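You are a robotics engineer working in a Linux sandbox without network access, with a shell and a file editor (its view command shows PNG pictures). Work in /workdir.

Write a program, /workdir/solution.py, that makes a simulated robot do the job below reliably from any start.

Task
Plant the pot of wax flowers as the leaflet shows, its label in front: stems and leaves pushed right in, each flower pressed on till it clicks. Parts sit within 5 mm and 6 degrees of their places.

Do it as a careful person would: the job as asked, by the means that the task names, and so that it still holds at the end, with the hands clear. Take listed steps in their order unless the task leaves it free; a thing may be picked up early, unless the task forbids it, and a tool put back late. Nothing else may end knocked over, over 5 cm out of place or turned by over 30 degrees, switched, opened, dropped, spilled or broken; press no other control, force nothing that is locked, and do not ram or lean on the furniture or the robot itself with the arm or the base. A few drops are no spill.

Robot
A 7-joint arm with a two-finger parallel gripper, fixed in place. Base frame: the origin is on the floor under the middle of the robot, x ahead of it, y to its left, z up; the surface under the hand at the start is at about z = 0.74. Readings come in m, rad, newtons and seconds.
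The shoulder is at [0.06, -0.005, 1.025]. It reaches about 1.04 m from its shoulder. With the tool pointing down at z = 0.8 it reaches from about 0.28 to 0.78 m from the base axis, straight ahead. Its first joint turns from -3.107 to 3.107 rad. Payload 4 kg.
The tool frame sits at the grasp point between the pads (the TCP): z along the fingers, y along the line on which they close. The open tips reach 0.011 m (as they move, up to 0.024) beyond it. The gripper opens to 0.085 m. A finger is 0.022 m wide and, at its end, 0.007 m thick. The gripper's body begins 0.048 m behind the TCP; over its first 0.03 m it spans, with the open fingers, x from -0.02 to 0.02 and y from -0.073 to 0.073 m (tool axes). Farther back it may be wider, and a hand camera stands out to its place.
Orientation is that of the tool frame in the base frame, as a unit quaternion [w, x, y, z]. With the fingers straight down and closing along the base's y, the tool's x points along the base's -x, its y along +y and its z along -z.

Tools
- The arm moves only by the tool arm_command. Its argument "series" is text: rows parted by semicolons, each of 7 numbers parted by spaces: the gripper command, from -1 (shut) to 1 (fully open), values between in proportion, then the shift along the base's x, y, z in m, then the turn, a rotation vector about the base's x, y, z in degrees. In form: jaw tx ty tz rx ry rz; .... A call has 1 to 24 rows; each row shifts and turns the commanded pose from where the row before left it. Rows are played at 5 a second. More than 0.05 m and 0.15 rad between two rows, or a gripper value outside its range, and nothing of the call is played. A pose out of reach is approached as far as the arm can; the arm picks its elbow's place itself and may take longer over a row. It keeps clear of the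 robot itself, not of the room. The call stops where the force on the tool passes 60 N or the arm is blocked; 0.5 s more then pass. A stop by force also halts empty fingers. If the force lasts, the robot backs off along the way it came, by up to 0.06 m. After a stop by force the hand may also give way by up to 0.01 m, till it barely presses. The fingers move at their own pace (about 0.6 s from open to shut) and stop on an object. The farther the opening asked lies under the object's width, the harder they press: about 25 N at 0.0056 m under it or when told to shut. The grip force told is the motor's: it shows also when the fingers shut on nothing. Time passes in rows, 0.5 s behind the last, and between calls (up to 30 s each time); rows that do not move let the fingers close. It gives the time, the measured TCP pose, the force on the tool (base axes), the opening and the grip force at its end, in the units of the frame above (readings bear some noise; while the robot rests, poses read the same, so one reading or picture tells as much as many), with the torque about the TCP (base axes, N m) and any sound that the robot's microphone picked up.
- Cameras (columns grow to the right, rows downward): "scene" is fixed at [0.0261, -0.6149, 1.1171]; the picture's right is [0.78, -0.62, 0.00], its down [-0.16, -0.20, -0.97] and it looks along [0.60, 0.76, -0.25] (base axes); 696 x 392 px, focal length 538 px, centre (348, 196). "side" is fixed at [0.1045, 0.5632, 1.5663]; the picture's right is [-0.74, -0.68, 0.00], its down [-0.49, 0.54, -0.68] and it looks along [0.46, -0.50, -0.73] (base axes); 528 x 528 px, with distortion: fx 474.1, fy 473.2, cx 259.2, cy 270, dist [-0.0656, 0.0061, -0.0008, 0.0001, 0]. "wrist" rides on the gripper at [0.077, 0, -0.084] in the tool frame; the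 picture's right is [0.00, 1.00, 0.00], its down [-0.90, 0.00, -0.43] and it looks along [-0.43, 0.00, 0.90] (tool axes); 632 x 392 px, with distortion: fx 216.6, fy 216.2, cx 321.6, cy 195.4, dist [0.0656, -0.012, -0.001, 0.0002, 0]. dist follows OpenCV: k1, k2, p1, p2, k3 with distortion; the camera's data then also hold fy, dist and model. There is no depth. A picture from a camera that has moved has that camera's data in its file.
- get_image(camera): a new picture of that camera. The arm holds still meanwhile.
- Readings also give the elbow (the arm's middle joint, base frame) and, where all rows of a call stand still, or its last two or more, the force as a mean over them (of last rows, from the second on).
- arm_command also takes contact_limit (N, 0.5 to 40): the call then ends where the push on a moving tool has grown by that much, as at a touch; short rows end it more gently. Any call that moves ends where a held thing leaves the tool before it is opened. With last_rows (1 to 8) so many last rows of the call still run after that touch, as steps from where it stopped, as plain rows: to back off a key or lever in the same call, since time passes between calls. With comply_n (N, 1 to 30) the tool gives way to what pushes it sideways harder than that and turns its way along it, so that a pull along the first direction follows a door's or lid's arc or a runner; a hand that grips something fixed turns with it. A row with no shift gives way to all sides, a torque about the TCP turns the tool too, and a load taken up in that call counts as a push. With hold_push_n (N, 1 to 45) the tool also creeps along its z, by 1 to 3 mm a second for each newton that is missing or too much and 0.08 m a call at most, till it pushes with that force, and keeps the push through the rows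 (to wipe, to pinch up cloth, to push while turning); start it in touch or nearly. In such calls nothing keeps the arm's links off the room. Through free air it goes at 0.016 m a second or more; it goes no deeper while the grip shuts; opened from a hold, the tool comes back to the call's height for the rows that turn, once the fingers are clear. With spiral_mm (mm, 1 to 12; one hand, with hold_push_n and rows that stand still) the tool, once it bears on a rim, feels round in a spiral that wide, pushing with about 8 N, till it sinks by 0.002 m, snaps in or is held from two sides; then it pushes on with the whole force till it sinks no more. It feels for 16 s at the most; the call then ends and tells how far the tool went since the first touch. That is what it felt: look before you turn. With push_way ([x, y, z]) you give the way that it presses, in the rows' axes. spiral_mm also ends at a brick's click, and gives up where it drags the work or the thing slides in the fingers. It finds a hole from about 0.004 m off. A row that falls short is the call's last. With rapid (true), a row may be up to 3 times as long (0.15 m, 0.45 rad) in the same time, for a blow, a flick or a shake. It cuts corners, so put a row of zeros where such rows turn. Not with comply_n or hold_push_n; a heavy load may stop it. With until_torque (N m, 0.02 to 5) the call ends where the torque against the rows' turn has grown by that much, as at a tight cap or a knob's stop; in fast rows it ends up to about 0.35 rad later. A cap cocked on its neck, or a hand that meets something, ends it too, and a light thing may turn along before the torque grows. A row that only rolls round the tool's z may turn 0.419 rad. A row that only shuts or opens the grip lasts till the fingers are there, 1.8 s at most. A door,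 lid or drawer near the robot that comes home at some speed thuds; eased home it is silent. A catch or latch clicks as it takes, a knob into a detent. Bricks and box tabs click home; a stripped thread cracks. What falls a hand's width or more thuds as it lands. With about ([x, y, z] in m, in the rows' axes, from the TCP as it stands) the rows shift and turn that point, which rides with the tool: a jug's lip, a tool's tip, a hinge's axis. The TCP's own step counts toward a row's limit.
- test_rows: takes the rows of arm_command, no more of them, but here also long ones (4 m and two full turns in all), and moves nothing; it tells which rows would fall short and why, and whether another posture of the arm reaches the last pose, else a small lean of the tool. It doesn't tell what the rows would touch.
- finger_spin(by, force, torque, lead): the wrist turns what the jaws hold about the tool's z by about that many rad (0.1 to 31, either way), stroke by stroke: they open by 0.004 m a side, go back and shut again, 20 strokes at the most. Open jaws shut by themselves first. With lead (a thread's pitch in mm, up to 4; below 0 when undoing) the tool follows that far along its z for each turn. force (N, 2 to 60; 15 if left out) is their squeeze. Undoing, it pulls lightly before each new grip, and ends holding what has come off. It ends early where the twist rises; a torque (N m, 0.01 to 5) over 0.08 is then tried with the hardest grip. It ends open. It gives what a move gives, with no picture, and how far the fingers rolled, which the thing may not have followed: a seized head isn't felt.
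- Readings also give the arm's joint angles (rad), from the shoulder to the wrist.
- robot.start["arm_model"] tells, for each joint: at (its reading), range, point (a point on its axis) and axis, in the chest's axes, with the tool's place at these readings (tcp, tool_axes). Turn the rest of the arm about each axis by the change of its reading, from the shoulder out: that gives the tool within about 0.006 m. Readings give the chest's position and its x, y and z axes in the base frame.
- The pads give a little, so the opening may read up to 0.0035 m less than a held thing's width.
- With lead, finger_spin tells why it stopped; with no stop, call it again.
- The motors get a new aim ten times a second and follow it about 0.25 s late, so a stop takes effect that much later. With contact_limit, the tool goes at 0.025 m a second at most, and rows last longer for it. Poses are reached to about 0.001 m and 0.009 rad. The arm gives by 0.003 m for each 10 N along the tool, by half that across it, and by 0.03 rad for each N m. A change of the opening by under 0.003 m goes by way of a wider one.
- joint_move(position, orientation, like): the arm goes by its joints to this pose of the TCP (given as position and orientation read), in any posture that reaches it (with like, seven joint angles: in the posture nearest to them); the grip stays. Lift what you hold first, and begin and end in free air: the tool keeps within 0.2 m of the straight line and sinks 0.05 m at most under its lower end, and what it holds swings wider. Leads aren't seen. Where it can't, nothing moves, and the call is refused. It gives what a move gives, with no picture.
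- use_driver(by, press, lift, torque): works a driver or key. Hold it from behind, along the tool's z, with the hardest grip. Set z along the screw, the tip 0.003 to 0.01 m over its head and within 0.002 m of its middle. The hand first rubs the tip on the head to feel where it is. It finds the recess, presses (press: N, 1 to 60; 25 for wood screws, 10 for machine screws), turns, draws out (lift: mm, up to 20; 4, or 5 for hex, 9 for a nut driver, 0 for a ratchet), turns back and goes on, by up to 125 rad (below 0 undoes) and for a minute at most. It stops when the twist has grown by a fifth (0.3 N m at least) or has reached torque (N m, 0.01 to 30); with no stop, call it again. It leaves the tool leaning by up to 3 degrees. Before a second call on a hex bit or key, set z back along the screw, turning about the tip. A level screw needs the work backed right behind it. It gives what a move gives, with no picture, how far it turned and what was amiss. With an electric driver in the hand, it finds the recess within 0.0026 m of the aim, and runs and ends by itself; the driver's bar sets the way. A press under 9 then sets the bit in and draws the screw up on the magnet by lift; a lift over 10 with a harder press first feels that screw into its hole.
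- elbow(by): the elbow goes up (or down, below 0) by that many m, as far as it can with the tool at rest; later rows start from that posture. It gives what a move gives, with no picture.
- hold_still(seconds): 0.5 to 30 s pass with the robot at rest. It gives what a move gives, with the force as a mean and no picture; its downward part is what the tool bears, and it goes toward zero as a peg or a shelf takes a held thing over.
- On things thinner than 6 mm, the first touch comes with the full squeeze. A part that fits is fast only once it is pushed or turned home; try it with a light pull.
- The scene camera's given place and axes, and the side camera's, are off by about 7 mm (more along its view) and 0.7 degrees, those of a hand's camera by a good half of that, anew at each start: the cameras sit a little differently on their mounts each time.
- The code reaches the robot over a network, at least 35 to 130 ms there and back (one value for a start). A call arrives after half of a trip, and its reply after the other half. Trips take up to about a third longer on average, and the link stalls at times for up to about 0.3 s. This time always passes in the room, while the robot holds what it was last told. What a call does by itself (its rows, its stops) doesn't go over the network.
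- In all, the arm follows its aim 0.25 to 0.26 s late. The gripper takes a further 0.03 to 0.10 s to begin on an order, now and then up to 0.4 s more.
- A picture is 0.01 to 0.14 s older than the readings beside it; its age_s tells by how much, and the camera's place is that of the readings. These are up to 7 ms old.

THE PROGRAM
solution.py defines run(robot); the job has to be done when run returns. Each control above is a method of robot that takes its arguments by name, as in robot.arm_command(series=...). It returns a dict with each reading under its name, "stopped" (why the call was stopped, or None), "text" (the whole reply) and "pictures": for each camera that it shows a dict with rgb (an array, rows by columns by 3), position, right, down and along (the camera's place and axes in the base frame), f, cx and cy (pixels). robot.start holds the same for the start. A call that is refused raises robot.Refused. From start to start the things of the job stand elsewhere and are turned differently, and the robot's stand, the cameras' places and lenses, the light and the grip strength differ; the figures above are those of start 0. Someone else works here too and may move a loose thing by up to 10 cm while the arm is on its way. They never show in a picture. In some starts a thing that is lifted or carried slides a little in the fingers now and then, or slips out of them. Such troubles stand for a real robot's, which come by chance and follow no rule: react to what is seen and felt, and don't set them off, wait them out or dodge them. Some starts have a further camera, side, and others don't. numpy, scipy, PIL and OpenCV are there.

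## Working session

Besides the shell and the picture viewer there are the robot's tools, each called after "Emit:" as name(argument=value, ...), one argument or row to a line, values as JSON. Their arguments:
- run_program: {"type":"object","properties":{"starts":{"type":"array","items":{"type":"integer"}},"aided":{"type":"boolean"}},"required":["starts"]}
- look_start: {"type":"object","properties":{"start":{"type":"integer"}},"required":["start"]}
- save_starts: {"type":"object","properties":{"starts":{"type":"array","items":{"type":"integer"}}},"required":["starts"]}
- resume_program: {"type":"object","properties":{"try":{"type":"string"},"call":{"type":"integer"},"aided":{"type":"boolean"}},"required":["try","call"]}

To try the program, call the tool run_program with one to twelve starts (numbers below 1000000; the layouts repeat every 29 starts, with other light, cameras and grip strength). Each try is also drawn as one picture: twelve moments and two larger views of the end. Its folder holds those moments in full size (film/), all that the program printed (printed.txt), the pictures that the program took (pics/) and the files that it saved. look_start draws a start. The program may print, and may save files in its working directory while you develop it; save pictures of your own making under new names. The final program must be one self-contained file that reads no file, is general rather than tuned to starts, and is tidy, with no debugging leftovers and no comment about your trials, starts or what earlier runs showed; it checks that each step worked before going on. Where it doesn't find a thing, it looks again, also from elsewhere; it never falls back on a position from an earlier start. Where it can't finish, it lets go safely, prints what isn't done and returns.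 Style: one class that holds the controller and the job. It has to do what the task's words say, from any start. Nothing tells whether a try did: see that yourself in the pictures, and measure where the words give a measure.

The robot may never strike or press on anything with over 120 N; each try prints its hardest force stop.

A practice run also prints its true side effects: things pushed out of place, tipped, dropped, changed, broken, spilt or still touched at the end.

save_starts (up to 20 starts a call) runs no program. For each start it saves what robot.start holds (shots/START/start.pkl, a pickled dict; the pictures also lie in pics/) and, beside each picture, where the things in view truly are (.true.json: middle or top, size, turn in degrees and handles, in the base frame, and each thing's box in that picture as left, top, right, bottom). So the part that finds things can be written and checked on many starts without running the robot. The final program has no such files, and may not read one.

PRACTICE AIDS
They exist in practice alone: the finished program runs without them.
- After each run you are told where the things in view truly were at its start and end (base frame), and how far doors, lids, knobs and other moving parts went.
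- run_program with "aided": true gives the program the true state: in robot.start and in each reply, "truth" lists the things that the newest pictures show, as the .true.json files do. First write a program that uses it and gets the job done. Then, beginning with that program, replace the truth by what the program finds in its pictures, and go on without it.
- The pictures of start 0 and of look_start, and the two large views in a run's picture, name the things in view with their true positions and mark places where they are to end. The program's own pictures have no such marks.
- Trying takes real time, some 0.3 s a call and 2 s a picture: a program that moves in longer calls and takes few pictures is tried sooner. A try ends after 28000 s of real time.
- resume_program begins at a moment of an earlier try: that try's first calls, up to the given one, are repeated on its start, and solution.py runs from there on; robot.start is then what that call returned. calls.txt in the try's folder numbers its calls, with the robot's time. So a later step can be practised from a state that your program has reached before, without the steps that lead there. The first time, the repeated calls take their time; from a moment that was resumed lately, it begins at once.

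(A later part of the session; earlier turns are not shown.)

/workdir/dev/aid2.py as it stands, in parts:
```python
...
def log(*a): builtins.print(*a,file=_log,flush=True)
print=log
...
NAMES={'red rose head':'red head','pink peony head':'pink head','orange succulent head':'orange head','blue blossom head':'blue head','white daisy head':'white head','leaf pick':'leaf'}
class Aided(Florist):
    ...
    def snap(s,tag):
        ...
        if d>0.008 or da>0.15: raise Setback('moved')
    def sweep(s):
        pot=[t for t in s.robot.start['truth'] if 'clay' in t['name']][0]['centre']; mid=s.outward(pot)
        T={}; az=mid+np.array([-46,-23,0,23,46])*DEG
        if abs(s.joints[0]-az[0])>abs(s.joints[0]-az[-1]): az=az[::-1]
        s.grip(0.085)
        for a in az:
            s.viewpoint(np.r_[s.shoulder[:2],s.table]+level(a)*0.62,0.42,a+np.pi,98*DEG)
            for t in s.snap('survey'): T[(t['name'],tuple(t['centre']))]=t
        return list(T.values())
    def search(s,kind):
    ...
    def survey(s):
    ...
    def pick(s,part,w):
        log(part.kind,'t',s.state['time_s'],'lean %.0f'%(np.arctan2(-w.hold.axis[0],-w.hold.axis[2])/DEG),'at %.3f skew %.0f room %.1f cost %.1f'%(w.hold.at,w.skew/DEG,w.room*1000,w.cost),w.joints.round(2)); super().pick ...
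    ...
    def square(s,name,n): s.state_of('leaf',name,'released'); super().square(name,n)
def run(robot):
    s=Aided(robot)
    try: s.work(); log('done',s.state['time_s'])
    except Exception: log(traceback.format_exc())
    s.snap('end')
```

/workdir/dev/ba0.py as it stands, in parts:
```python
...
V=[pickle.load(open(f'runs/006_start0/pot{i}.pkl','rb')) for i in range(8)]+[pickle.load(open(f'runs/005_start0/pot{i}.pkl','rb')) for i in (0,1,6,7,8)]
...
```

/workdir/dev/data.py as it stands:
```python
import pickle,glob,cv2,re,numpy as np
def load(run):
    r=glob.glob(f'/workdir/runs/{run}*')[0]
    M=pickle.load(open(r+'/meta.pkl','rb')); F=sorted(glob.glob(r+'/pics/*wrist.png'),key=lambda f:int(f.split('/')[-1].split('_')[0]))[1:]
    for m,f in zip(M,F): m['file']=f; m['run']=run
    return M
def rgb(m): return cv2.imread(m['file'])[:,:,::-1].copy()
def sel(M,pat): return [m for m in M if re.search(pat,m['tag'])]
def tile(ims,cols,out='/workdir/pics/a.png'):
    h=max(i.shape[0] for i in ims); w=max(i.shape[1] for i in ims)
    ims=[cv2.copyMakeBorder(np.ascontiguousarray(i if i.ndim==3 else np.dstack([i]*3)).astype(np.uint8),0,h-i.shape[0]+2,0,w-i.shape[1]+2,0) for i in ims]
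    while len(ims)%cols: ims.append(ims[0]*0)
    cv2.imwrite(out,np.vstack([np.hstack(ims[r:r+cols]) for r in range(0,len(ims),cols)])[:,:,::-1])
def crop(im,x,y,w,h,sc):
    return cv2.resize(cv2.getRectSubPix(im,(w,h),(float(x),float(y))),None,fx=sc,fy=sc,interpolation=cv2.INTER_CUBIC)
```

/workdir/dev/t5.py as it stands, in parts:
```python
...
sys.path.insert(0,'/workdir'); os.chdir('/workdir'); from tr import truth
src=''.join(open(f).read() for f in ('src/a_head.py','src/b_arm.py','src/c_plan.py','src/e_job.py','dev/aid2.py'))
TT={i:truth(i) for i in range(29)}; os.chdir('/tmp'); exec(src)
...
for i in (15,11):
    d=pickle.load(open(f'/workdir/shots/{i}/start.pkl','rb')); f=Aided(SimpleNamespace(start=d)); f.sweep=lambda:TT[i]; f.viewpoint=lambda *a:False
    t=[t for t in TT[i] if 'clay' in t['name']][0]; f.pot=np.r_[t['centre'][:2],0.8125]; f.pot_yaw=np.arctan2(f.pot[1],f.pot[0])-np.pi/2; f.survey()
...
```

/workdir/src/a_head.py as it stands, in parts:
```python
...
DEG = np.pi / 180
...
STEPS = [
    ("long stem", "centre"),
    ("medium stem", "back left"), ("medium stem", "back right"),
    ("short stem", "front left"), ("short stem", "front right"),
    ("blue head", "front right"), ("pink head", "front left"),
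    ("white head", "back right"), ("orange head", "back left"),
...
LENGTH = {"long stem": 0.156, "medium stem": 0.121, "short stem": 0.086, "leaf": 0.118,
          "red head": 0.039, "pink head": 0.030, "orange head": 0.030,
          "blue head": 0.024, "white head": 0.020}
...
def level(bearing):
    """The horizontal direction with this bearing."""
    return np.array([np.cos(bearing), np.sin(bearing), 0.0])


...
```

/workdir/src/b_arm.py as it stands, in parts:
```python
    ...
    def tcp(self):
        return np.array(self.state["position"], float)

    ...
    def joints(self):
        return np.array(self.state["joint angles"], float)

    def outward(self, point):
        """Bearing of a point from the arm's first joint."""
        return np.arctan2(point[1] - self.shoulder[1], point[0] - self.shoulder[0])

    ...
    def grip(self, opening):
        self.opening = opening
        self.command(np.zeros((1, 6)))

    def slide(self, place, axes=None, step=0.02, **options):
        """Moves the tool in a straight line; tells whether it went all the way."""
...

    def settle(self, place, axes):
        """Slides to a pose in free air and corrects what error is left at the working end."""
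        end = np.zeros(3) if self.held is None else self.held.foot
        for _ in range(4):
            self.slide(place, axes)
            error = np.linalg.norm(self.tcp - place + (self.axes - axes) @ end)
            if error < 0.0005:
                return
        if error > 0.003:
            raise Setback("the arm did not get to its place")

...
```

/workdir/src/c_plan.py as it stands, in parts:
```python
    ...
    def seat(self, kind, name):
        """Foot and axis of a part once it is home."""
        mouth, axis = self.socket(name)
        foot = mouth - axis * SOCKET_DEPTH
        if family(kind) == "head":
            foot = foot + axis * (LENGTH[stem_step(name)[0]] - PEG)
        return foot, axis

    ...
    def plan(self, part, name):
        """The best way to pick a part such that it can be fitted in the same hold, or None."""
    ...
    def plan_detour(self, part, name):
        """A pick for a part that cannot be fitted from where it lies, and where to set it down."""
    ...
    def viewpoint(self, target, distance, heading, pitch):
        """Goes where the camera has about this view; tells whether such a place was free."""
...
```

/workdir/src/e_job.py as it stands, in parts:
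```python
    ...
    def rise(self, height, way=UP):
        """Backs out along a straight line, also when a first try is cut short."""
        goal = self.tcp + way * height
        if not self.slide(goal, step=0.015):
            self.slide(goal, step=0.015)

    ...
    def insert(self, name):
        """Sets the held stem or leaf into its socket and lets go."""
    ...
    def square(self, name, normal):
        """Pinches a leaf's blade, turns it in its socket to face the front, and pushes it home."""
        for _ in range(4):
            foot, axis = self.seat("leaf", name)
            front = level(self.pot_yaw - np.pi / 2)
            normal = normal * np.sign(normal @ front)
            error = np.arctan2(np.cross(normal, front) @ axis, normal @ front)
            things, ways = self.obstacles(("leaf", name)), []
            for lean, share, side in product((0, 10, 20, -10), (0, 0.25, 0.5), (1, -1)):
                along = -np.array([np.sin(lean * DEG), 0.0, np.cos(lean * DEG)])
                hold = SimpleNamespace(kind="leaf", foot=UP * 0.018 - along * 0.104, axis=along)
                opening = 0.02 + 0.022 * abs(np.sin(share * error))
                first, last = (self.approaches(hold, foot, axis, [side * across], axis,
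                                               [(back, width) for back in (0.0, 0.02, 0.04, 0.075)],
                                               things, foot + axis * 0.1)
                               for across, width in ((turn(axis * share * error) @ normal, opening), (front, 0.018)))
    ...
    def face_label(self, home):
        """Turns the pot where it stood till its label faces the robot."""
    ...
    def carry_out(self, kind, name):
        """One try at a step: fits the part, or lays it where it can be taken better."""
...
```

View /workdir/pics/a.png

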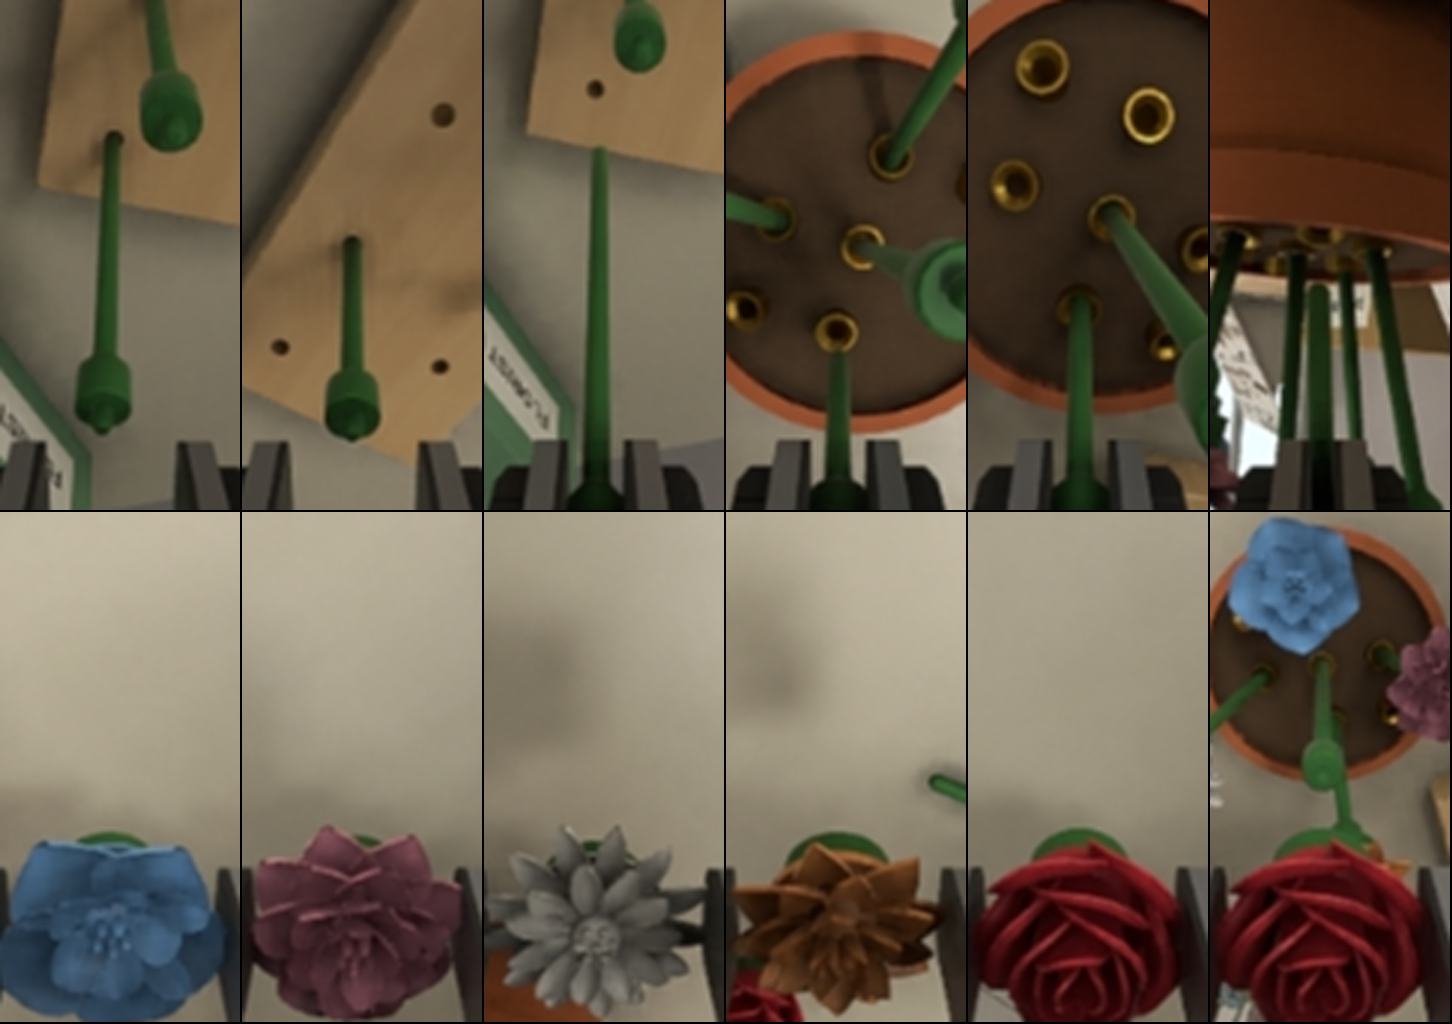

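```bash
cd /workdir && cat > dev/col0.py <<'EOF'
import sys,json; sys.path.insert(0,'/workdir/dev'); from data import *
np.set_printoptions(precision=2,suppress=True,linewidth=200)
def proj(m,P):
    R=np.array([m['right'],m['down'],m['along']]); X=(np.atleast_2d(P)-m['position'])@R.T; x=X[:,:2]/X[:,2:]; r=(x**2).sum(1,keepdims=True); k=m['dist']
    return x*(1+k[0]*r+k[1]*r*r)*[m['f'],m['fy']]+[m['cx'],m['cy']]
RUNS=['016_start0','017_start1/','017_start2/','017_start6','017_start10','017_start18','017_start24','024_start32','024_start44','024_start51','024_start57']
S={}
for r in RUNS:
    M=load(r.rstrip('/')) if r[-1]!='/' else load(r); V=sel(M,'survey')[:5]; im=rgb(V[2]).astype(float)
    c=im[130:330,200:430].reshape(-1,3); c=c[c.min(1)>0.6*np.percentile(c.min(1),80)]; W=np.median(c,0); out={}
    for m in V+sel(M,'pick_far|track'):
        im=rgb(m).astype(float)/W
        for t in m['truth']:
            n=t['name'].split()[0]; c=np.array(t['centre'])
            if 'pot' in m and m['pot'] is not None and 'head' in t['name'] and c[2]>0.8: continue
            if 'head' in t['name']: P=c+np.c_[np.random.uniform(-.011,.011,(30,2)),np.full(30,t['size'][2]*.15)]
            elif 'clay' in t['name']: a=np.arange(30)*.21; P=np.r_[c[:2],.8125]+.057*np.c_[np.cos(a),np.sin(a),0*a]
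            elif n=='stem': P=c+np.c_[np.random.uniform(-.03,.03,(30,2)),np.full(30,.016)]
            elif n in('long','medium','short'): P=c+np.outer(np.linspace(.01,t['size'][2]/2-.008,30),[0,0,1]); n='rod'
            elif n=='leaf' and t['tilt']==90:
                a=np.radians(t['yaw']+90); a=-np.array([np.cos(a),np.sin(a),0]); P=c+np.outer(np.linspace(.02,.05,30),a)
            else: continue
            p=proj(m,P).round().astype(int)
            if p.min()<5 or p[:,0].max()>625 or p[:,1].max()>(225 if m['tag']=='survey' else 180): continue
            out.setdefault(n,[]).append(im[p[:,1],p[:,0]])
    s=r+' W'+str(W.astype(int))
    for n in ('red','pink','orange','blue','white','clay','stem','rod','leaf'):
        if n not in out: continue
        x=np.vstack(out[n])+0.03; f=np.c_[np.log(x[:,0]/x[:,1]),np.log(x[:,2]/x[:,1]),x.max(1)]; S.setdefault(n,[]).append(np.percentile(f,[15,50,85],axis=0).T.ravel())
    print(s,end='; ')
print()
for n,v in S.items():
    v=np.array(v); print(n.ljust(7),'med',np.median(v,0),'range of medians',v[:,1::3].min(0),v[:,1::3].max(0))
EOF
python dev/col0.py; cat dev/ba0.py | head -60
```

```text
016_start0 W[141 145 130]; import numpy as np,cv2,pickle,sys
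from scipy.optimize import least_squares
from scipy.spatial.transform import Rotation as Rot
from scipy.ndimage import map_coordinates
np.set_printoptions(precision=4,suppress=True,linewidth=150)
V=[pickle.load(open(f'runs/006_start0/pot{i}.pkl','rb')) for i in range(8)]+[pickle.load(open(f'runs/005_start0/pot{i}.pkl','rb')) for i in (0,1,6,7,8)]
for v in V:
    Rc=np.array([v['right'],v['down'],v['along']]).T; u,_,w=np.linalg.svd(Rc); v['Rc']=u@w
    im=v['rgb'].astype(np.float32); v['y']=np.log(8+im[...,0]+im[...,1]); v['o']=im[...,0]-im[...,2]; v['o2']=im[...,0]-0.5*(im[...,1]+im[...,2])
def proj(v,P,c,d=np.zeros(3)):
    Rc=v['Rc']@Rot.from_rotvec(c[3:6]).as_matrix(); t=v['position']+v['Rc']@c[:3]+d
    X=(P-t)@Rc; x=X[:,0]/X[:,2]; y=X[:,1]/X[:,2]; k1,k2,p1,p2,k3=v['dist']; r=x*x+y*y; g=1+k1*r+k2*r*r
    xd=x*g+2*p1*x*y+p2*(r+2*x*x); yd=y*g+p1*(r+2*y*y)+2*p2*x*y
    return np.c_[v['f']*(1+c[6])*xd+v['cx'],v['fy']*(1+c[6])*yd+v['cy']]
def circle(c,n,r,N):
    n=n/np.linalg.norm(n); a=np.cross(n,[0.3,1,0.01]); a/=np.linalg.norm(a); b=np.cross(n,a); t=np.arange(N)*2*np.pi/N
    return c+r*(np.cos(t)[:,None]*a+np.sin(t)[:,None]*b)
# pot frame: x to the right seen from the front, y to the back
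S0=np.array([[0,0,0,0,0],[-.019,.019,0,-.15,.15],[.019,.019,0,.15,.15],[-.021,-.021,0,-.25,-.25],[.021,-.021,0,.25,-.25],[-.042,0,0,-.5,0],[.042,0,0,.5,0]],float)
x0=np.r_[np.zeros(7),0.576,0.153,0.815,0.0535,0.06,0.0063,S0.ravel(),np.zeros(3*len(V))]
Rp=Rot.from_euler('z',-96,degrees=True).as_matrix()
def model(x):
    c=x[7:10]; S=x[13:48].reshape(7,5)
    L=[(circle(c,np.array([0,0,1.]),x[10],72),'o2',1,c),(circle(c,np.array([0,0,1.]),x[11],72),'o2',-1,c)]
    for s in S:
        m=c+Rp@s[:3]; L.append((circle(m,Rp@[s[3],s[4],1],x[12],24),'y',-1,m))
    return L
x=x0.copy()
for it,rng in enumerate([6,5,4,3,2,2,1.5,1.5]):
    obs=[]
    for vi,v in enumerate(V):
        d=x[48+3*vi:51+3*vi]
        for li,(P,ch,sg,m) in enumerate(model(x)):
            u=proj(v,P,x,d); t=np.roll(u,-1,0)-np.roll(u,1,0); n=np.c_[t[:,1],-t[:,0]]; n/=np.linalg.norm(n,axis=1)[:,None]
            n*=np.sign(((u-u.mean(0))*n).sum(1))[:,None]
            if li>=2 and it<2: continue
            o=np.arange(-rng,rng+.01,.25); Q=u[:,None]+o[None,:,None]*n[:,None]
            f=lambda Q:map_coordinates(v[ch],[Q[...,1],Q[...,0]],order=1,mode='nearest')
            g=sg*(f(Q+.6*n[:,None])-f(Q-.6*n[:,None])); k=g.argmax(1); ok=(k>0)&(k<len(o)-1)&(g.max(1)>(0.12 if ch=='y' else 8))
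            w=(P-m); cam=v['position']-P
            if li==1: ok&=(w*cam).sum(1)<0.1*0.06*0.15   # far side only
            if li==0: ok&=(w*cam).sum(1)>-0.1*0.06*0.15
            ok&=~((u[:,1]>230)&(abs(u[:,0]-320)>72))
            obs.append((vi,li,ok,Q[np.arange(len(u)),k][ok],n[ok]))
    def res(x):
        L=model(x); r=[]
        for vi,li,ok,q,n in obs: r.append(((proj(V[vi],L[li][0][ok],x,x[48+3*vi:51+3*vi])-q)*n).sum(1))
        return np.concatenate(r+[x[:3]/.004,x[3:6]/.007,[x[6]/.01],x[48:]/.0003,(x[13:48]-x0[13:48])/np.tile([.01,.01,.01,.5,.5],7),(x[9:13]-x0[9:13])/.005])
    s=least_squares(res,x,loss='soft_l1',f_scale=.4,x_scale='jac',max_nfev=6); x=s.x
    print(it,np.median(abs(s.fun)),x[:13])
S=x[13:48].reshape(7,5); print(np.c_[S[:,:3]*1000,np.hypot(S[:,0],S[:,1])*1000,np.degrees(np.arctan2(S[:,1],S[:,0])),np.degrees(np.arctan(np.hypot(S[:,3],S[:,4]))),np.degrees(np.arctan2(S[:,4],S[:,3]))].round(1)); print((x[48:].reshape(-1,3)*1000).round(1).T)
ims=[]
for vi in (0,2,3,5):
    v=V[vi]; im=cv2.resize(v['rgb'][80:310,200:440,::-1],None,fx=4,fy=4,interpolation=cv2.INTER_CUBIC)
    for P,*_ in model(x):
        for u in proj(v,P,x,x[48+3*vi:51+3*vi]): cv2.circle(im,tuple(np.round((u-[200,80]+.5)*4-.5).astype(int)),1,(255,255,0),-1)
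    ims.append(im)
cv2.imwrite('pics/a.png',np.hstack(ims[1:3]))/workdir/dev/col0.py:23: RuntimeWarning: invalid value encountered in cast
  p=proj(m,P).round().astype(int)
Traceback (most recent call last):
  File "/workdir/dev/col0.py", line 9, in <module>
    M=load(r.rstrip('/')) if r[-1]!='/' else load(r); V=sel(M,'survey')[:5]; im=rgb(V[2]).astype(float)
                                             ~~~~^^^
  File "/workdir/dev/data.py", line 4, in load
    M=pickle.load(open(r+'/meta.pkl','rb')); F=sorted(glob.glob(r+'/pics/*wrist.png'),key=lambda f:int(f.split('/')[-1].split('_')[0]))[1:]
                  ~~~~^^^^^^^^^^^^^^^^^^^^
NotADirectoryError: [Errno 20] Not a directory: '/workdir/runs/017_start1/log.txt/meta.pkl'
```

```bash
cd /workdir && sed -i "s|    r=glob.glob(f'/workdir/runs/{run}\*')\[0\]|    r=f'/workdir/runs/{run}'|" dev/data.py && sed -i "s|M=load(r.rstrip('/')) if r\[-1\]!='/' else load(r);|M=load(r.rstrip('/'));|" dev/col0.py && sed -i "s|p=proj(m,P).round()|p=np.nan_to_num(proj(m,P).clip(-9,999)).round()|" dev/col0.py && python dev/col0.py
```

```text
016_start0 W[141 145 130]; 017_start1/ W[181 162 140]; 017_start2/ W[140 128 106]; 017_start6 W[184 174 152]; 017_start10 W[152 150 141]; 017_start18 W[166 163 145]; 017_start24 W[199 191 165]; 024_start32 W[165 170 159]; 024_start44 W[141 131 112]; 024_start51 W[175 161 148]; 024_start57 W[151 145 131]; 
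red     med [1.09 1.4  1.9  0.17 0.23 0.31 0.43 0.54 0.71] range of medians [1.31 0.17 0.3 ] [1.82 0.28 0.59]
pink    med [0.43 0.49 0.56 0.23 0.24 0.27 0.49 0.6  0.79] range of medians [0.42 0.23 0.51] [0.52 0.27 0.69]
stem    med [ 0.14  0.15  0.17 -0.27 -0.25 -0.23  0.79  0.94  1.03] range of medians [ 0.09 -0.27  0.81] [ 0.16 -0.24  0.99]
rod     med [-0.6  -0.45 -0.12 -0.6  -0.49 -0.3   0.43  0.52  0.63] range of medians [-0.51 -0.58  0.43] [-0.13 -0.38  0.6 ]
leaf    med [-0.38 -0.36 -0.34 -0.42 -0.38 -0.32  0.65  0.84  1.04] range of medians [-0.55 -0.51  0.62] [-0.02 -0.05  1.09]
orange  med [ 0.41  0.48  0.54 -0.6  -0.47 -0.36  0.56  0.7   0.87] range of medians [ 0.42 -0.51  0.54] [ 0.5  -0.44  0.86]
blue    med [-0.49 -0.43 -0.4   0.36  0.39  0.45  0.71  0.91  1.09] range of medians [-0.46  0.38  0.84] [-0.43  0.42  1.04]
white   med [-0.03 -0.03 -0.02  0.04  0.05  0.06  0.8   1.01  1.22] range of medians [-0.05  0.05  0.87] [-0.02  0.07  1.2 ]
clay    med [ 0.46  0.5   0.52 -0.34 -0.32 -0.28  0.65  0.81  0.88] range of medians [ 0.44 -0.33  0.75] [ 0.51 -0.26  0.88]
```

```bash
cd /workdir && python - <<'EOF'
import pickle,numpy as np
print(sorted(round(pickle.load(open(f'shots/{i}/start.pkl','rb'))['position'][2],2) for i in range(29)))
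s=open('src/b_arm.py').read()
s=s.replace('''        for _ in range(4):
            self.slide(place, axes)
            error = np.linalg.norm(self.tcp - place + (self.axes - axes) @ end)
            if error < 0.0005:
                return
        if error > 0.003:''','''        for _ in range(3):
            self.slide(place, axes)
            error = np.linalg.norm(self.tcp - place + (self.axes - axes) @ end)
            if error < within:
                return
        if error > 0.004:''').replace("def settle(self, place, axes):","def settle(self, place, axes, within=0.002):")
open('src/b_arm.py','w').write(s)
s=open('dev/aid2.py').read()
s=s[:s.index("def run(robot):")]
s=s.replace("""        T={}; az=mid+np.array([-46,-23,0,23,46])*DEG
        if abs(s.joints[0]-az[0])>abs(s.joints[0]-az[-1]): az=az[::-1]
        s.grip(0.085)
        for a in az:
            s.viewpoint(np.r_[s.shoulder[:2],s.table]+level(a)*0.62,0.42,a+np.pi,98*DEG)
            for t in s.snap('survey'): T[(t['name'],tuple(t['centre']))]=t
""","""        T={}; sg=1 if s.joints[0]<mid else -1
        s.grip(0.006)
        for a,r,p in [(a,0.55,104) for a in (-39,-13,13,39)]+[(a,0.66,86) for a in (48,24,0,-24,-48)]:
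            a=mid+sg*a*DEG; ok=s.viewpoint(np.r_[s.shoulder[:2],s.table]+level(a)*r,0.42,a+np.pi,p*DEG)
            if not ok: log('no view',a,r)
            for t in s.snap(tag): T[(t['name'],tuple(t['centre']))]=t
""").replace("def sweep(s):","def sweep(s,tag='survey'):")
s+='''
def run(robot):
  s=Aided(robot); rng=np.random.default_rng(int(abs(robot.start['position'][0])*1e4))
  try:
    s.survey(); log('surveyed',s.state['time_s'])
    if DROP:
        s.face_label(s.pot); s.carry_out(*STEPS[0]); s.carry_out(*STEPS[3])
        heads=[k for k in LENGTH if 'head' in k]; kinds=['medium stem',rng.choice(['short stem','medium stem']),'leaf']+list(rng.choice(heads,3,replace=False)); gone=[]
        for k in kinds:
          try:
            L=[p for p in s.loose if p.kind==k]; p=L[rng.integers(len(L))]; f0=p.foot.copy(); w=s.plan(p,'back left' if k!='leaf' else 'left') or s.plan_detour(p,'left')[0]
            s.pick(p,w); u=rng.uniform(0.1,1.0); g=s.tcp+(s.pot-s.tcp)*[u,u,0]; g[2]=max(s.tcp[2],0.74+0.2*u+LENGTH[k]*0.7+0.03); s.slide(np.r_[s.tcp[:2],g[2]]); s.slide(g); s.held=None; s.grip(0.07); s.rise(0.04); gone.append(k)
          except Exception as e: log('skip',k,repr(e)); s.held=None; s.grip(0.07); s.rise(0.08)
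        T=s.sweep('resurvey')
        for t in T:
            k=NAMES.get(t['name'],t['name']); c=np.array(t['centre'])
            if k in gone and not any(np.linalg.norm(c-p.foot-p.axis*LENGTH[k]/2)<0.004 for p in s.loose) and not any(np.linalg.norm(c-s.seat(*st)[0]-s.seat(*st)[1]*LENGTH[k]/2)<0.008 for st in s.planted):
                log('DROPPED',t)
                for h,p in ((250,55),(180,80),(110,55),(30,55)):
                    try:
                        if s.viewpoint(c,0.24,s.outward(c)+h*DEG,p*DEG): s.snap('dropped %s %.3f %.3f'%(k,c[0],c[1]))
                    except Setback as e: log(e)
    log('done',s.state['time_s'])
  except Exception: log(traceback.format_exc())
DROP=True
'''
open('dev/aid3.py','w').write(s)
EOF
cat src/a_head.py src/b_arm.py src/c_plan.py src/e_job.py dev/aid3.py > solution.py
```

```text
[1.01, 1.01, 1.01, 1.01, 1.01, 1.02, 1.02, 1.02, 1.02, 1.02, 1.04, 1.04, 1.05, 1.05, 1.07, 1.07, 1.07, 1.07, 1.07, 1.08, 1.08, 1.08, 1.09, 1.09, 1.09, 1.1, 1.1, 1.11, 1.11]
```

Emit:
run_program(
  starts=[60,63,65,66,69,72,75,77,82,84],
  aided=true,
)

```text
start 60: the program ran to its end; ended at 461 s after 314 calls; force stops 0; side effects: none; picture: runs/025_start60/film.png
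truly, at the start (base frame, m): clay flower pot middle [0.671, 0.154, 0.777], turned 6.0 degrees; short stem middle [0.513, 0.374, 0.789], turned -82.0 degrees; short stem middle [0.52, 0.324, 0.789], turned -82.0 degrees; medium stem middle [0.565, 0.407, 0.806], turned -82.0 degrees; medium stem middle [0.572, 0.357, 0.806], turned -82.0 degrees; long stem middle [0.559, 0.457, 0.824], turned -82.0 degrees; leaf pick middle [0.696, 0.353, 0.745], turned 68.0 degrees; leaf pick middle [0.494, 0.012, 0.745], turned -146.0 degrees; pink peony head middle [0.595, -0.004, 0.755], turned 98.0 degrees; blue blossom head middle [0.702, -0.272, 0.752], turned 38.0 degrees; orange succulent head middle [0.591, -0.178, 0.755], turned 28.0 degrees; white daisy head middle [0.682, 0.032, 0.75], turned 106.0 degrees; red rose head middle [0.597, -0.083, 0.759], turned 139.0 degrees
truly, at the end (base frame, m): clay flower pot middle [0.68, 0.157, 0.777], turned -79.0 degrees; short stem middle [0.512, 0.374, 0.789], turned -82.0 degrees; short stem middle [0.654, 0.175, 0.824], turned -17.0 degrees; medium stem middle [0.547, 0.173, 0.745], turned 90.0 degrees; medium stem middle [0.686, 0.313, 0.745], turned -135.0 degrees; long stem middle [0.679, 0.159, 0.86], turned -123.0 degrees; leaf pick middle [0.696, 0.353, 0.745], turned 68.0 degrees; leaf pick middle [0.661, 0.124, 0.815], turned 28.0 degrees; pink peony head middle [0.589, -0.006, 0.755], turned 95.0 degrees; blue blossom head middle [0.702, -0.272, 0.752], turned 38.0 degrees; orange succulent head middle [0.636, -0.037, 0.757], turned -52.0 degrees; white daisy head middle [0.725, 0.077, 0.75], turned -29.0 degrees; red rose head middle [0.633, 0.102, 0.757], turned -117.0 degrees; flower pot leaflet middle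 [0.869, 0.11, 0.873], turned -90.0 degrees; stem holder middle [0.54, 0.378, 0.756], turned -82.0 degrees

start 63: the program ran to its end; ended at 459 s after 315 calls; force stops 0; side effects: none; picture: runs/025_start63/film.png
truly, at the start (base frame, m): clay flower pot middle [0.624, 0.128, 0.777], turned -68.0 degrees; short stem middle [0.523, 0.395, 0.789], turned -98.0 degrees; short stem middle [0.517, 0.345, 0.789], turned -98.0 degrees; medium stem middle [0.582, 0.412, 0.806], turned -98.0 degrees; medium stem middle [0.575, 0.362, 0.806], turned -98.0 degrees; long stem middle [0.591, 0.462, 0.824], turned -98.0 degrees; leaf pick middle [0.432, 0.21, 0.745], turned -140.0 degrees; leaf pick middle [0.813, 0.368, 0.745], turned -79.0 degrees; pink peony head middle [0.395, -0.15, 0.755], turned -179.0 degrees; blue blossom head middle [0.578, -0.241, 0.752], turned 120.0 degrees; orange succulent head middle [0.623, -0.153, 0.755], turned 94.0 degrees; white daisy head middle [0.56, -0.038, 0.75], turned 24.0 degrees; red rose head middle [0.694, -0.06, 0.759], turned 131.0 degrees
truly, at the end (base frame, m): clay flower pot middle [0.628, 0.128, 0.777], turned -77.0 degrees; short stem middle [0.59, 0.219, 0.783], turned -116.0 degrees; short stem middle [0.601, 0.145, 0.824], turned -119.0 degrees; medium stem middle [0.667, 0.291, 0.745], turned -82.0 degrees; medium stem middle [0.575, 0.362, 0.806], turned -98.0 degrees; long stem middle [0.63, 0.129, 0.86], turned -98.0 degrees; leaf pick middle [0.531, 0.136, 0.745], turned -141.0 degrees; leaf pick middle [0.813, 0.368, 0.745], turned -79.0 degrees; pink peony head middle [0.395, -0.15, 0.755], turned -179.0 degrees; blue blossom head middle [0.601, 0.017, 0.752], turned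 117.0 degrees; orange succulent head middle [0.623, -0.153, 0.755], turned 94.0 degrees; white daisy head middle [0.565, 0.017, 0.75], turned 150.0 degrees; red rose head middle [0.688, -0.003, 0.757], turned 88.0 degrees; flower pot leaflet middle [0.869, 0.11, 0.873], turned -90.0 degrees; dried moss pack middle [0.86, -0.33, 0.785], turned -95.0 degrees; stem holder middle [0.551, 0.391, 0.756], turned -98.0 degrees

start 65: the program ran to its end; ended at 439 s after 305 calls; force stops 0; side effects: none; picture: runs/025_start65/film.png
truly, at the start (base frame, m): clay flower pot middle [0.571, 0.113, 0.777], turned -115.0 degrees; short stem middle [0.536, 0.324, 0.789], turned -70.0 degrees; short stem middle [0.552, 0.277, 0.789], turned -70.0 degrees; medium stem middle [0.58, 0.366, 0.806], turned -70.0 degrees; medium stem middle [0.597, 0.319, 0.806], turned -70.0 degrees; long stem middle [0.565, 0.414, 0.824], turned -70.0 degrees; leaf pick middle [0.627, 0.541, 0.745], turned -89.0 degrees; leaf pick middle [0.725, 0.351, 0.745], turned 4.0 degrees; pink peony head middle [0.709, 0.006, 0.755], turned 165.0 degrees; blue blossom head middle [0.525, -0.053, 0.752], turned 85.0 degrees; orange succulent head middle [0.534, -0.237, 0.755], turned -48.0 degrees; white daisy head middle [0.705, -0.099, 0.75], turned 125.0 degrees; red rose head middle [0.718, -0.191, 0.759], turned -110.0 degrees; flower pot leaflet middle [0.869, 0.11, 0.873], turned -90.0 degrees
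truly, at the end (base frame, m): clay flower pot middle [0.579, 0.111, 0.777], turned -82.0 degrees; short stem middle [0.536, 0.172, 0.745], turned 135.0 degrees; short stem middle [0.553, 0.13, 0.824], turned -28.0 degrees; medium stem middle [0.375, 0.105, 0.745], turned -84.0 degrees; medium stem middle [0.597, 0.319, 0.806], turned -70.0 degrees; long stem middle [0.58, 0.109, 0.86], turned -113.0 degrees; leaf pick middle [0.627, 0.541, 0.745], turned -89.0 degrees; leaf pick middle [0.693, 0.337, 0.745], turned 5.0 degrees; pink peony head middle [0.709, 0.006, 0.755], turned 165.0 degrees; blue blossom head middle [0.582, 0.046, 0.754], turned 143.0 degrees; orange succulent head middle [0.521, 0.061, 0.753], turned 105.0 degrees; white daisy head middle [0.656, -0.039, 0.754], turned 143.0 degrees; red rose head middle [0.718, -0.191, 0.759], turned -110.0 degrees; flower pot leaflet middle [0.869, 0.11, 0.873], turned -90.0 degrees; dried moss pack middle [0.86, -0.33, 0.785], turned -95.0 degrees; stem holder middle [0.562, 0.333, 0.756], turned -70.0 degrees

start 66: the program ran to its end; ended at 429 s after 302 calls; force stops 0; side effects: none; picture: runs/025_start66/film.png
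truly, at the start (base frame, m): clay flower pot middle [0.601, -0.062, 0.777], turned -171.0 degrees; short stem middle [0.541, 0.157, 0.789], turned -93.0 degrees; short stem middle [0.539, 0.107, 0.789], turned -93.0 degrees; medium stem middle [0.598, 0.179, 0.806], turned -93.0 degrees; medium stem middle [0.596, 0.129, 0.806], turned -93.0 degrees; long stem middle [0.603, 0.23, 0.824], turned -93.0 degrees; leaf pick middle [0.76, 0.162, 0.745], turned 15.0 degrees; leaf pick middle [0.421, -0.118, 0.745], turned 144.0 degrees; pink peony head middle [0.563, -0.56, 0.755], turned 138.0 degrees; blue blossom head middle [0.46, 0.058, 0.752], turned 63.0 degrees; orange succulent head middle [0.519, -0.469, 0.755], turned -87.0 degrees; white daisy head middle [0.59, -0.28, 0.75], turned 132.0 degrees; red rose head middle [0.696, -0.345, 0.759], turned -131.0 degrees; stem holder middle [0.569, 0.156, 0.756], turned -93.0 degrees
truly, at the end (base frame, m): clay flower pot middle [0.61, -0.063, 0.777], turned -95.0 degrees; short stem middle [0.533, 0.042, 0.745], turned -89.0 degrees; short stem middle [0.589, -0.038, 0.824], turned -41.0 degrees; medium stem middle [0.598, 0.179, 0.806], turned -93.0 degrees; medium stem middle [0.565, -0.031, 0.745], turned -62.0 degrees; long stem middle [0.609, -0.063, 0.86], turned -131.0 degrees; leaf pick middle [0.76, 0.162, 0.745], turned 15.0 degrees; leaf pick middle [0.564, -0.091, 0.816], turned -41.0 degrees; pink peony head middle [0.595, -0.527, 0.758], turned 52.0 degrees; blue blossom head middle [0.46, 0.058, 0.752], turned 63.0 degrees; orange succulent head middle [0.585, -0.168, 0.755], turned 34.0 degrees; white daisy head middle [0.59, -0.28, 0.75], turned 132.0 degrees; red rose head middle [0.616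, -0.132, 0.76], turned -168.0 degrees; flower pot leaflet middle [0.853, -0.18, 0.873], turned -90.0 degrees; stem holder middle [0.569, 0.156, 0.756], turned -93.0 degrees

start 69: the program ran to its end; ended at 384 s after 276 calls; force stops 0; side effects: none; picture: runs/025_start69/film.png
truly, at the start (base frame, m): clay flower pot middle [0.65, 0.01, 0.777], turned -90.0 degrees; short stem middle [0.671, 0.26, 0.789], turned -85.0 degrees; short stem middle [0.676, 0.21, 0.789], turned -85.0 degrees; medium stem middle [0.725, 0.29, 0.806], turned -85.0 degrees; medium stem middle [0.729, 0.24, 0.806], turned -85.0 degrees; long stem middle [0.722, 0.341, 0.824], turned -85.0 degrees; leaf pick middle [0.529, 0.133, 0.745], turned -24.0 degrees; leaf pick middle [0.697, 0.114, 0.745], turned -90.0 degrees; pink peony head middle [0.465, -0.203, 0.755], turned -95.0 degrees; blue blossom head middle [0.466, -0.045, 0.752], turned 162.0 degrees; orange succulent head middle [0.507, -0.298, 0.755], turned -115.0 degrees; white daisy head middle [0.651, -0.158, 0.75], turned -32.0 degrees; red rose head middle [0.66, -0.344, 0.759], turned 14.0 degrees
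truly, at the end (base frame, m): clay flower pot middle [0.65, 0.01, 0.777], turned -90.0 degrees; short stem middle [0.671, 0.26, 0.789], turned -85.0 degrees; short stem middle [0.627, 0.033, 0.824], turned -34.0 degrees; medium stem middle [0.752, 0.116, 0.745], turned -133.0 degrees; medium stem middle [0.764, -0.073, 0.745], turned 27.0 degrees; long stem middle [0.652, 0.011, 0.86], turned -85.0 degrees; leaf pick middle [0.529, 0.133, 0.745], turned -24.0 degrees; leaf pick middle [0.698, 0.112, 0.745], turned -97.0 degrees; pink peony head middle [0.615, 0.001, 0.826], turned -133.0 degrees; blue blossom head middle [0.466, -0.045, 0.752], turned 162.0 degrees; orange succulent head middle [0.609, -0.1, 0.753], turned 90.0 degrees; white daisy head middle [0.677, -0.104, 0.755], turned -49.0 degrees; red rose head middle [0.66, -0.344, 0.759], turned 14.0 degrees; flower pot leaflet middle [0.906, -0.025, 0.873], turned -91.0 degrees; stem holder middle [0.699, 0.263, 0.756], turned -85.0 degrees; dried moss pack middle [0.91, -0.43, 0.785], turned -95.0 degrees

start 72: the program ran to its end; ended at 442 s after 312 calls; force stops 0; side effects: none; picture: runs/025_start72/film.png
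truly, at the start (base frame, m): clay flower pot middle [0.622, -0.133, 0.777], turned -115.0 degrees; short stem middle [0.535, 0.189, 0.789], turned -103.0 degrees; short stem middle [0.524, 0.14, 0.789], turned -103.0 degrees; medium stem middle [0.596, 0.2, 0.806], turned -103.0 degrees; medium stem middle [0.584, 0.152, 0.806], turned -103.0 degrees; long stem middle [0.609, 0.249, 0.824], turned -103.0 degrees; leaf pick middle [0.718, 0.273, 0.745], turned -2.0 degrees; leaf pick middle [0.54, -0.02, 0.745], turned -34.0 degrees; pink peony head middle [0.379, -0.345, 0.755], turned -113.0 degrees; blue blossom head middle [0.564, -0.284, 0.752], turned -156.0 degrees; orange succulent head middle [0.673, -0.461, 0.755], turned 140.0 degrees; white daisy head middle [0.663, -0.361, 0.75], turned -122.0 degrees; red rose head middle [0.474, -0.098, 0.759], turned -174.0 degrees; stem holder middle [0.563, 0.182, 0.756], turned -103.0 degrees
truly, at the end (base frame, m): clay flower pot middle [0.627, -0.134, 0.777], turned -104.0 degrees; short stem middle [0.536, 0.189, 0.789], turned -103.0 degrees; short stem middle [0.611, -0.106, 0.824], turned -117.0 degrees; medium stem middle [0.651, -0.049, 0.745], turned 105.0 degrees; medium stem middle [0.61, -0.019, 0.8], turned -101.0 degrees; long stem middle [0.629, -0.134, 0.86], turned -123.0 degrees; leaf pick middle [0.718, 0.273, 0.745], turned -2.0 degrees; leaf pick middle [0.619, -0.12, 0.821], turned -141.0 degrees; pink peony head middle [0.436, -0.255, 0.758], turned -132.0 degrees; blue blossom head middle [0.616, -0.15, 0.824], turned -143.0 degrees; orange succulent head middle [0.673, -0.461, 0.755], turned 140.0 degrees; white daisy head middle [0.663, -0.361, 0.75], turned -122.0 degrees;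 red rose head middle [0.519, -0.105, 0.759], turned -171.0 degrees; stem holder middle [0.563, 0.182, 0.756], turned -103.0 degrees; flower pot leaflet middle [0.83, -0.068, 0.873], turned -89.0 degrees

start 75: the program ran to its end; ended at 424 s after 288 calls; force stops 0; side effects: none; picture: runs/025_start75/film.png
truly, at the start (base frame, m): clay flower pot middle [0.628, 0.125, 0.777], turned -70.0 degrees; short stem middle [0.539, 0.439, 0.789], turned -110.0 degrees; short stem middle [0.521, 0.392, 0.789], turned -110.0 degrees; medium stem middle [0.6, 0.443, 0.806], turned -110.0 degrees; medium stem middle [0.582, 0.396, 0.806], turned -110.0 degrees; long stem middle [0.619, 0.49, 0.824], turned -110.0 degrees; leaf pick middle [0.708, 0.31, 0.745], turned -174.0 degrees; leaf pick middle [0.447, 0.144, 0.745], turned 172.0 degrees; pink peony head middle [0.472, -0.065, 0.755], turned -76.0 degrees; blue blossom head middle [0.719, -0.016, 0.752], turned 59.0 degrees; orange succulent head middle [0.438, -0.246, 0.755], turned -22.0 degrees; white daisy head middle [0.547, -0.116, 0.75], turned 9.0 degrees; red rose head middle [0.783, -0.091, 0.759], turned 149.0 degrees; stem holder middle [0.565, 0.429, 0.756], turned -110.0 degrees
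truly, at the end (base frame, m): clay flower pot middle [0.631, 0.126, 0.777], turned -76.0 degrees; short stem middle [0.539, 0.439, 0.789], turned -110.0 degrees; short stem middle [0.604, 0.142, 0.824], turned -131.0 degrees; medium stem middle [0.694, 0.069, 0.745], turned -166.0 degrees; medium stem middle [0.526, 0.185, 0.745], turned 75.0 degrees; long stem middle [0.632, 0.127, 0.86], turned -121.0 degrees; leaf pick middle [0.696, 0.146, 0.745], turned -136.0 degrees; leaf pick middle [0.447, 0.144, 0.745], turned 173.0 degrees; pink peony head middle [0.56, 0.065, 0.755], turned -69.0 degrees; blue blossom head middle [0.656, -0.008, 0.752], turned 53.0 degrees; orange succulent head middle [0.438, -0.246, 0.755], turned -22.0 degrees; white daisy head middle [0.547, -0.116, 0.75], turned 9.0 degrees; red rose head middle [0.734, 0.001, 0.757], turned 168.0 degrees; flower pot leaflet middle [0.866, 0.226, 0.873], turned -90.0 degrees; dried moss pack middle [0.86, -0.28, 0.785], turned -95.0 degrees

start 77: the program ran to its end; ended at 449 s after 295 calls; force stops 0; side effects: none; picture: runs/025_start77/film.png
truly, at the start (base frame, m): clay flower pot middle [0.608, 0.069, 0.777], turned 87.0 degrees; short stem middle [0.558, 0.265, 0.789], turned -71.0 degrees; short stem middle [0.574, 0.217, 0.789], turned -71.0 degrees; medium stem middle [0.604, 0.306, 0.806], turned -71.0 degrees; medium stem middle [0.619, 0.259, 0.806], turned -71.0 degrees; long stem middle [0.589, 0.355, 0.824], turned -71.0 degrees; leaf pick middle [0.73, 0.169, 0.745], turned 20.0 degrees; leaf pick middle [0.408, 0.148, 0.745], turned 23.0 degrees; pink peony head middle [0.66, -0.199, 0.755], turned 170.0 degrees; blue blossom head middle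 [0.473, -0.069, 0.752], turned 31.0 degrees; orange succulent head middle [0.386, -0.056, 0.755], turned 4.0 degrees; white daisy head middle [0.578, -0.055, 0.75], turned 9.0 degrees; red rose head middle [0.612, -0.279, 0.759], turned 114.0 degrees
truly, at the end (base frame, m): clay flower pot middle [0.622, 0.071, 0.777], turned -84.0 degrees; short stem middle [0.558, 0.265, 0.789], turned -72.0 degrees; short stem middle [0.597, 0.091, 0.824], turned -31.0 degrees; medium stem middle [0.559, 0.139, 0.745], turned -62.0 degrees; medium stem middle [0.519, 0.192, 0.763], turned -91.0 degrees; long stem middle [0.622, 0.071, 0.86], turned -115.0 degrees; leaf pick middle [0.728, 0.189, 0.745], turned 12.0 degrees; leaf pick middle [0.408, 0.148, 0.745], turned 23.0 degrees; pink peony head middle [0.619, -0.278, 0.754], turned 74.0 degrees; blue blossom head middle [0.49, -0.02, 0.756], turned 160.0 degrees; orange succulent head middle [0.386, -0.056, 0.755], turned 4.0 degrees; white daisy head middle [0.578, -0.055, 0.75], turned 9.0 degrees; red rose head middle [0.622, -0.06, 0.757], turned 114.0 degrees; flower pot leaflet middle [0.869, 0.06, 0.873], turned -90.0 degrees; stem holder middle [0.585, 0.274, 0.756], turned -72.0 degrees; dried moss pack middle [0.86, -0.38, 0.785], turned -95.0 degrees

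start 82: the program ran to its end; ended at 454 s after 318 calls; force stops 0; side effects: none; picture: runs/025_start82/film.png
truly, at the start (base frame, m): clay flower pot middle [0.353, -0.556, 0.777], turned 51.0 degrees; short stem middle [0.514, -0.38, 0.789], turned -135.0 degrees; short stem middle [0.479, -0.415, 0.789], turned -135.0 degrees; medium stem middle [0.571, -0.402, 0.806], turned -135.0 degrees; medium stem middle [0.536, -0.437, 0.806], turned -135.0 degrees; long stem middle [0.608, -0.367, 0.824], turned -135.0 degrees; leaf pick middle [0.356, -0.328, 0.745], turned -6.0 degrees; leaf pick middle [0.582, -0.496, 0.745], turned -41.0 degrees; pink peony head middle [0.028, -0.769, 0.755], turned 127.0 degrees; blue blossom head middle [0.12, -0.5, 0.752], turned 138.0 degrees; orange succulent head middle [0.206, -0.46, 0.755], turned -31.0 degrees; white daisy head middle [0.222, -0.821, 0.75], turned -38.0 degrees; red rose head middle [0.105, -0.665, 0.759], turned -97.0 degrees; stem holder middle [0.534, -0.4, 0.756], turned -135.0 degrees
truly, at the end (base frame, m): clay flower pot middle [0.359, -0.57, 0.777], turned -149.0 degrees; short stem middle [0.384, -0.478, 0.745], turned 43.0 degrees; short stem middle [0.367, -0.539, 0.824], turned -69.0 degrees; medium stem middle [0.571, -0.402, 0.806], turned -135.0 degrees; medium stem middle [0.481, -0.476, 0.776], turned 153.0 degrees; long stem middle [0.359, -0.568, 0.86], turned 176.0 degrees; leaf pick middle [0.365, -0.352, 0.745], turned -6.0 degrees; leaf pick middle [0.582, -0.496, 0.745], turned -41.0 degrees; pink peony head middle [0.314, -0.554, 0.829], turned -8.0 degrees; blue blossom head middle [0.241, -0.524, 0.752], turned 139.0 degrees; orange succulent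 head middle [0.206, -0.46, 0.755], turned -31.0 degrees; white daisy head middle [0.222, -0.821, 0.75], turned -38.0 degrees; red rose head middle [0.222, -0.597, 0.759], turned -86.0 degrees; flower pot leaflet middle [0.551, -0.737, 0.873], turned -133.0 degrees; stem holder middle [0.534, -0.399, 0.756], turned -135.0 degrees

start 84: the program ran to its end; ended at 406 s after 292 calls; force stops 0; side effects: none; picture: runs/025_start84/film.png
truly, at the start (base frame, m): clay flower pot middle [0.646, 0.074, 0.777], turned -91.0 degrees; short stem middle [0.576, 0.267, 0.789], turned -96.0 degrees; short stem middle [0.571, 0.217, 0.789], turned -96.0 degrees; medium stem middle [0.634, 0.286, 0.806], turned -96.0 degrees; medium stem middle [0.629, 0.236, 0.806], turned -96.0 degrees; long stem middle [0.641, 0.336, 0.824], turned -96.0 degrees; leaf pick middle [0.764, 0.235, 0.745], turned 175.0 degrees; leaf pick middle [0.648, 0.494, 0.745], turned -145.0 degrees; pink peony head middle [0.697, -0.294, 0.755], turned 12.0 degrees; blue blossom head middle [0.498, -0.155, 0.752], turned -44.0 degrees; orange succulent head middle [0.513, 0.052, 0.755], turned 51.0 degrees; white daisy head middle [0.593, -0.091, 0.75], turned -167.0 degrees; red rose head middle [0.72, -0.078, 0.759], turned 155.0 degrees
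truly, at the end (base frame, m): clay flower pot middle [0.648, 0.076, 0.777], turned -87.0 degrees; short stem middle [0.578, 0.208, 0.777], turned -128.0 degrees; short stem middle [0.624, 0.097, 0.824], turned -32.0 degrees; medium stem middle [0.707, 0.224, 0.762], turned -113.0 degrees; medium stem middle [0.629, 0.236, 0.806], turned -96.0 degrees; long stem middle [0.648, 0.076, 0.86], turned -118.0 degrees; leaf pick middle [0.764, 0.234, 0.744], turned 175.0 degrees; leaf pick middle [0.565, 0.537, 0.745], turned -157.0 degrees; pink peony head middle [0.704, -0.183, 0.758], turned 26.0 degrees; blue blossom head middle [0.651, 0.055, 0.824], turned -57.0 degrees; orange succulent head middle [0.513, 0.052, 0.755], turned 51.0 degrees; white daisy head middle [0.64, -0.054, 0.75], turned 171.0 degrees; red rose head middle [0.72, -0.078, 0.759], turned 155.0 degrees; flower pot leaflet middle [0.919, 0.06, 0.873], turned -90.0 degrees; stem holder middle [0.604, 0.264, 0.756], turned -96.0 degrees; dried moss pack middle [0.91, -0.38, 0.785], turned -95.0 degrees
```

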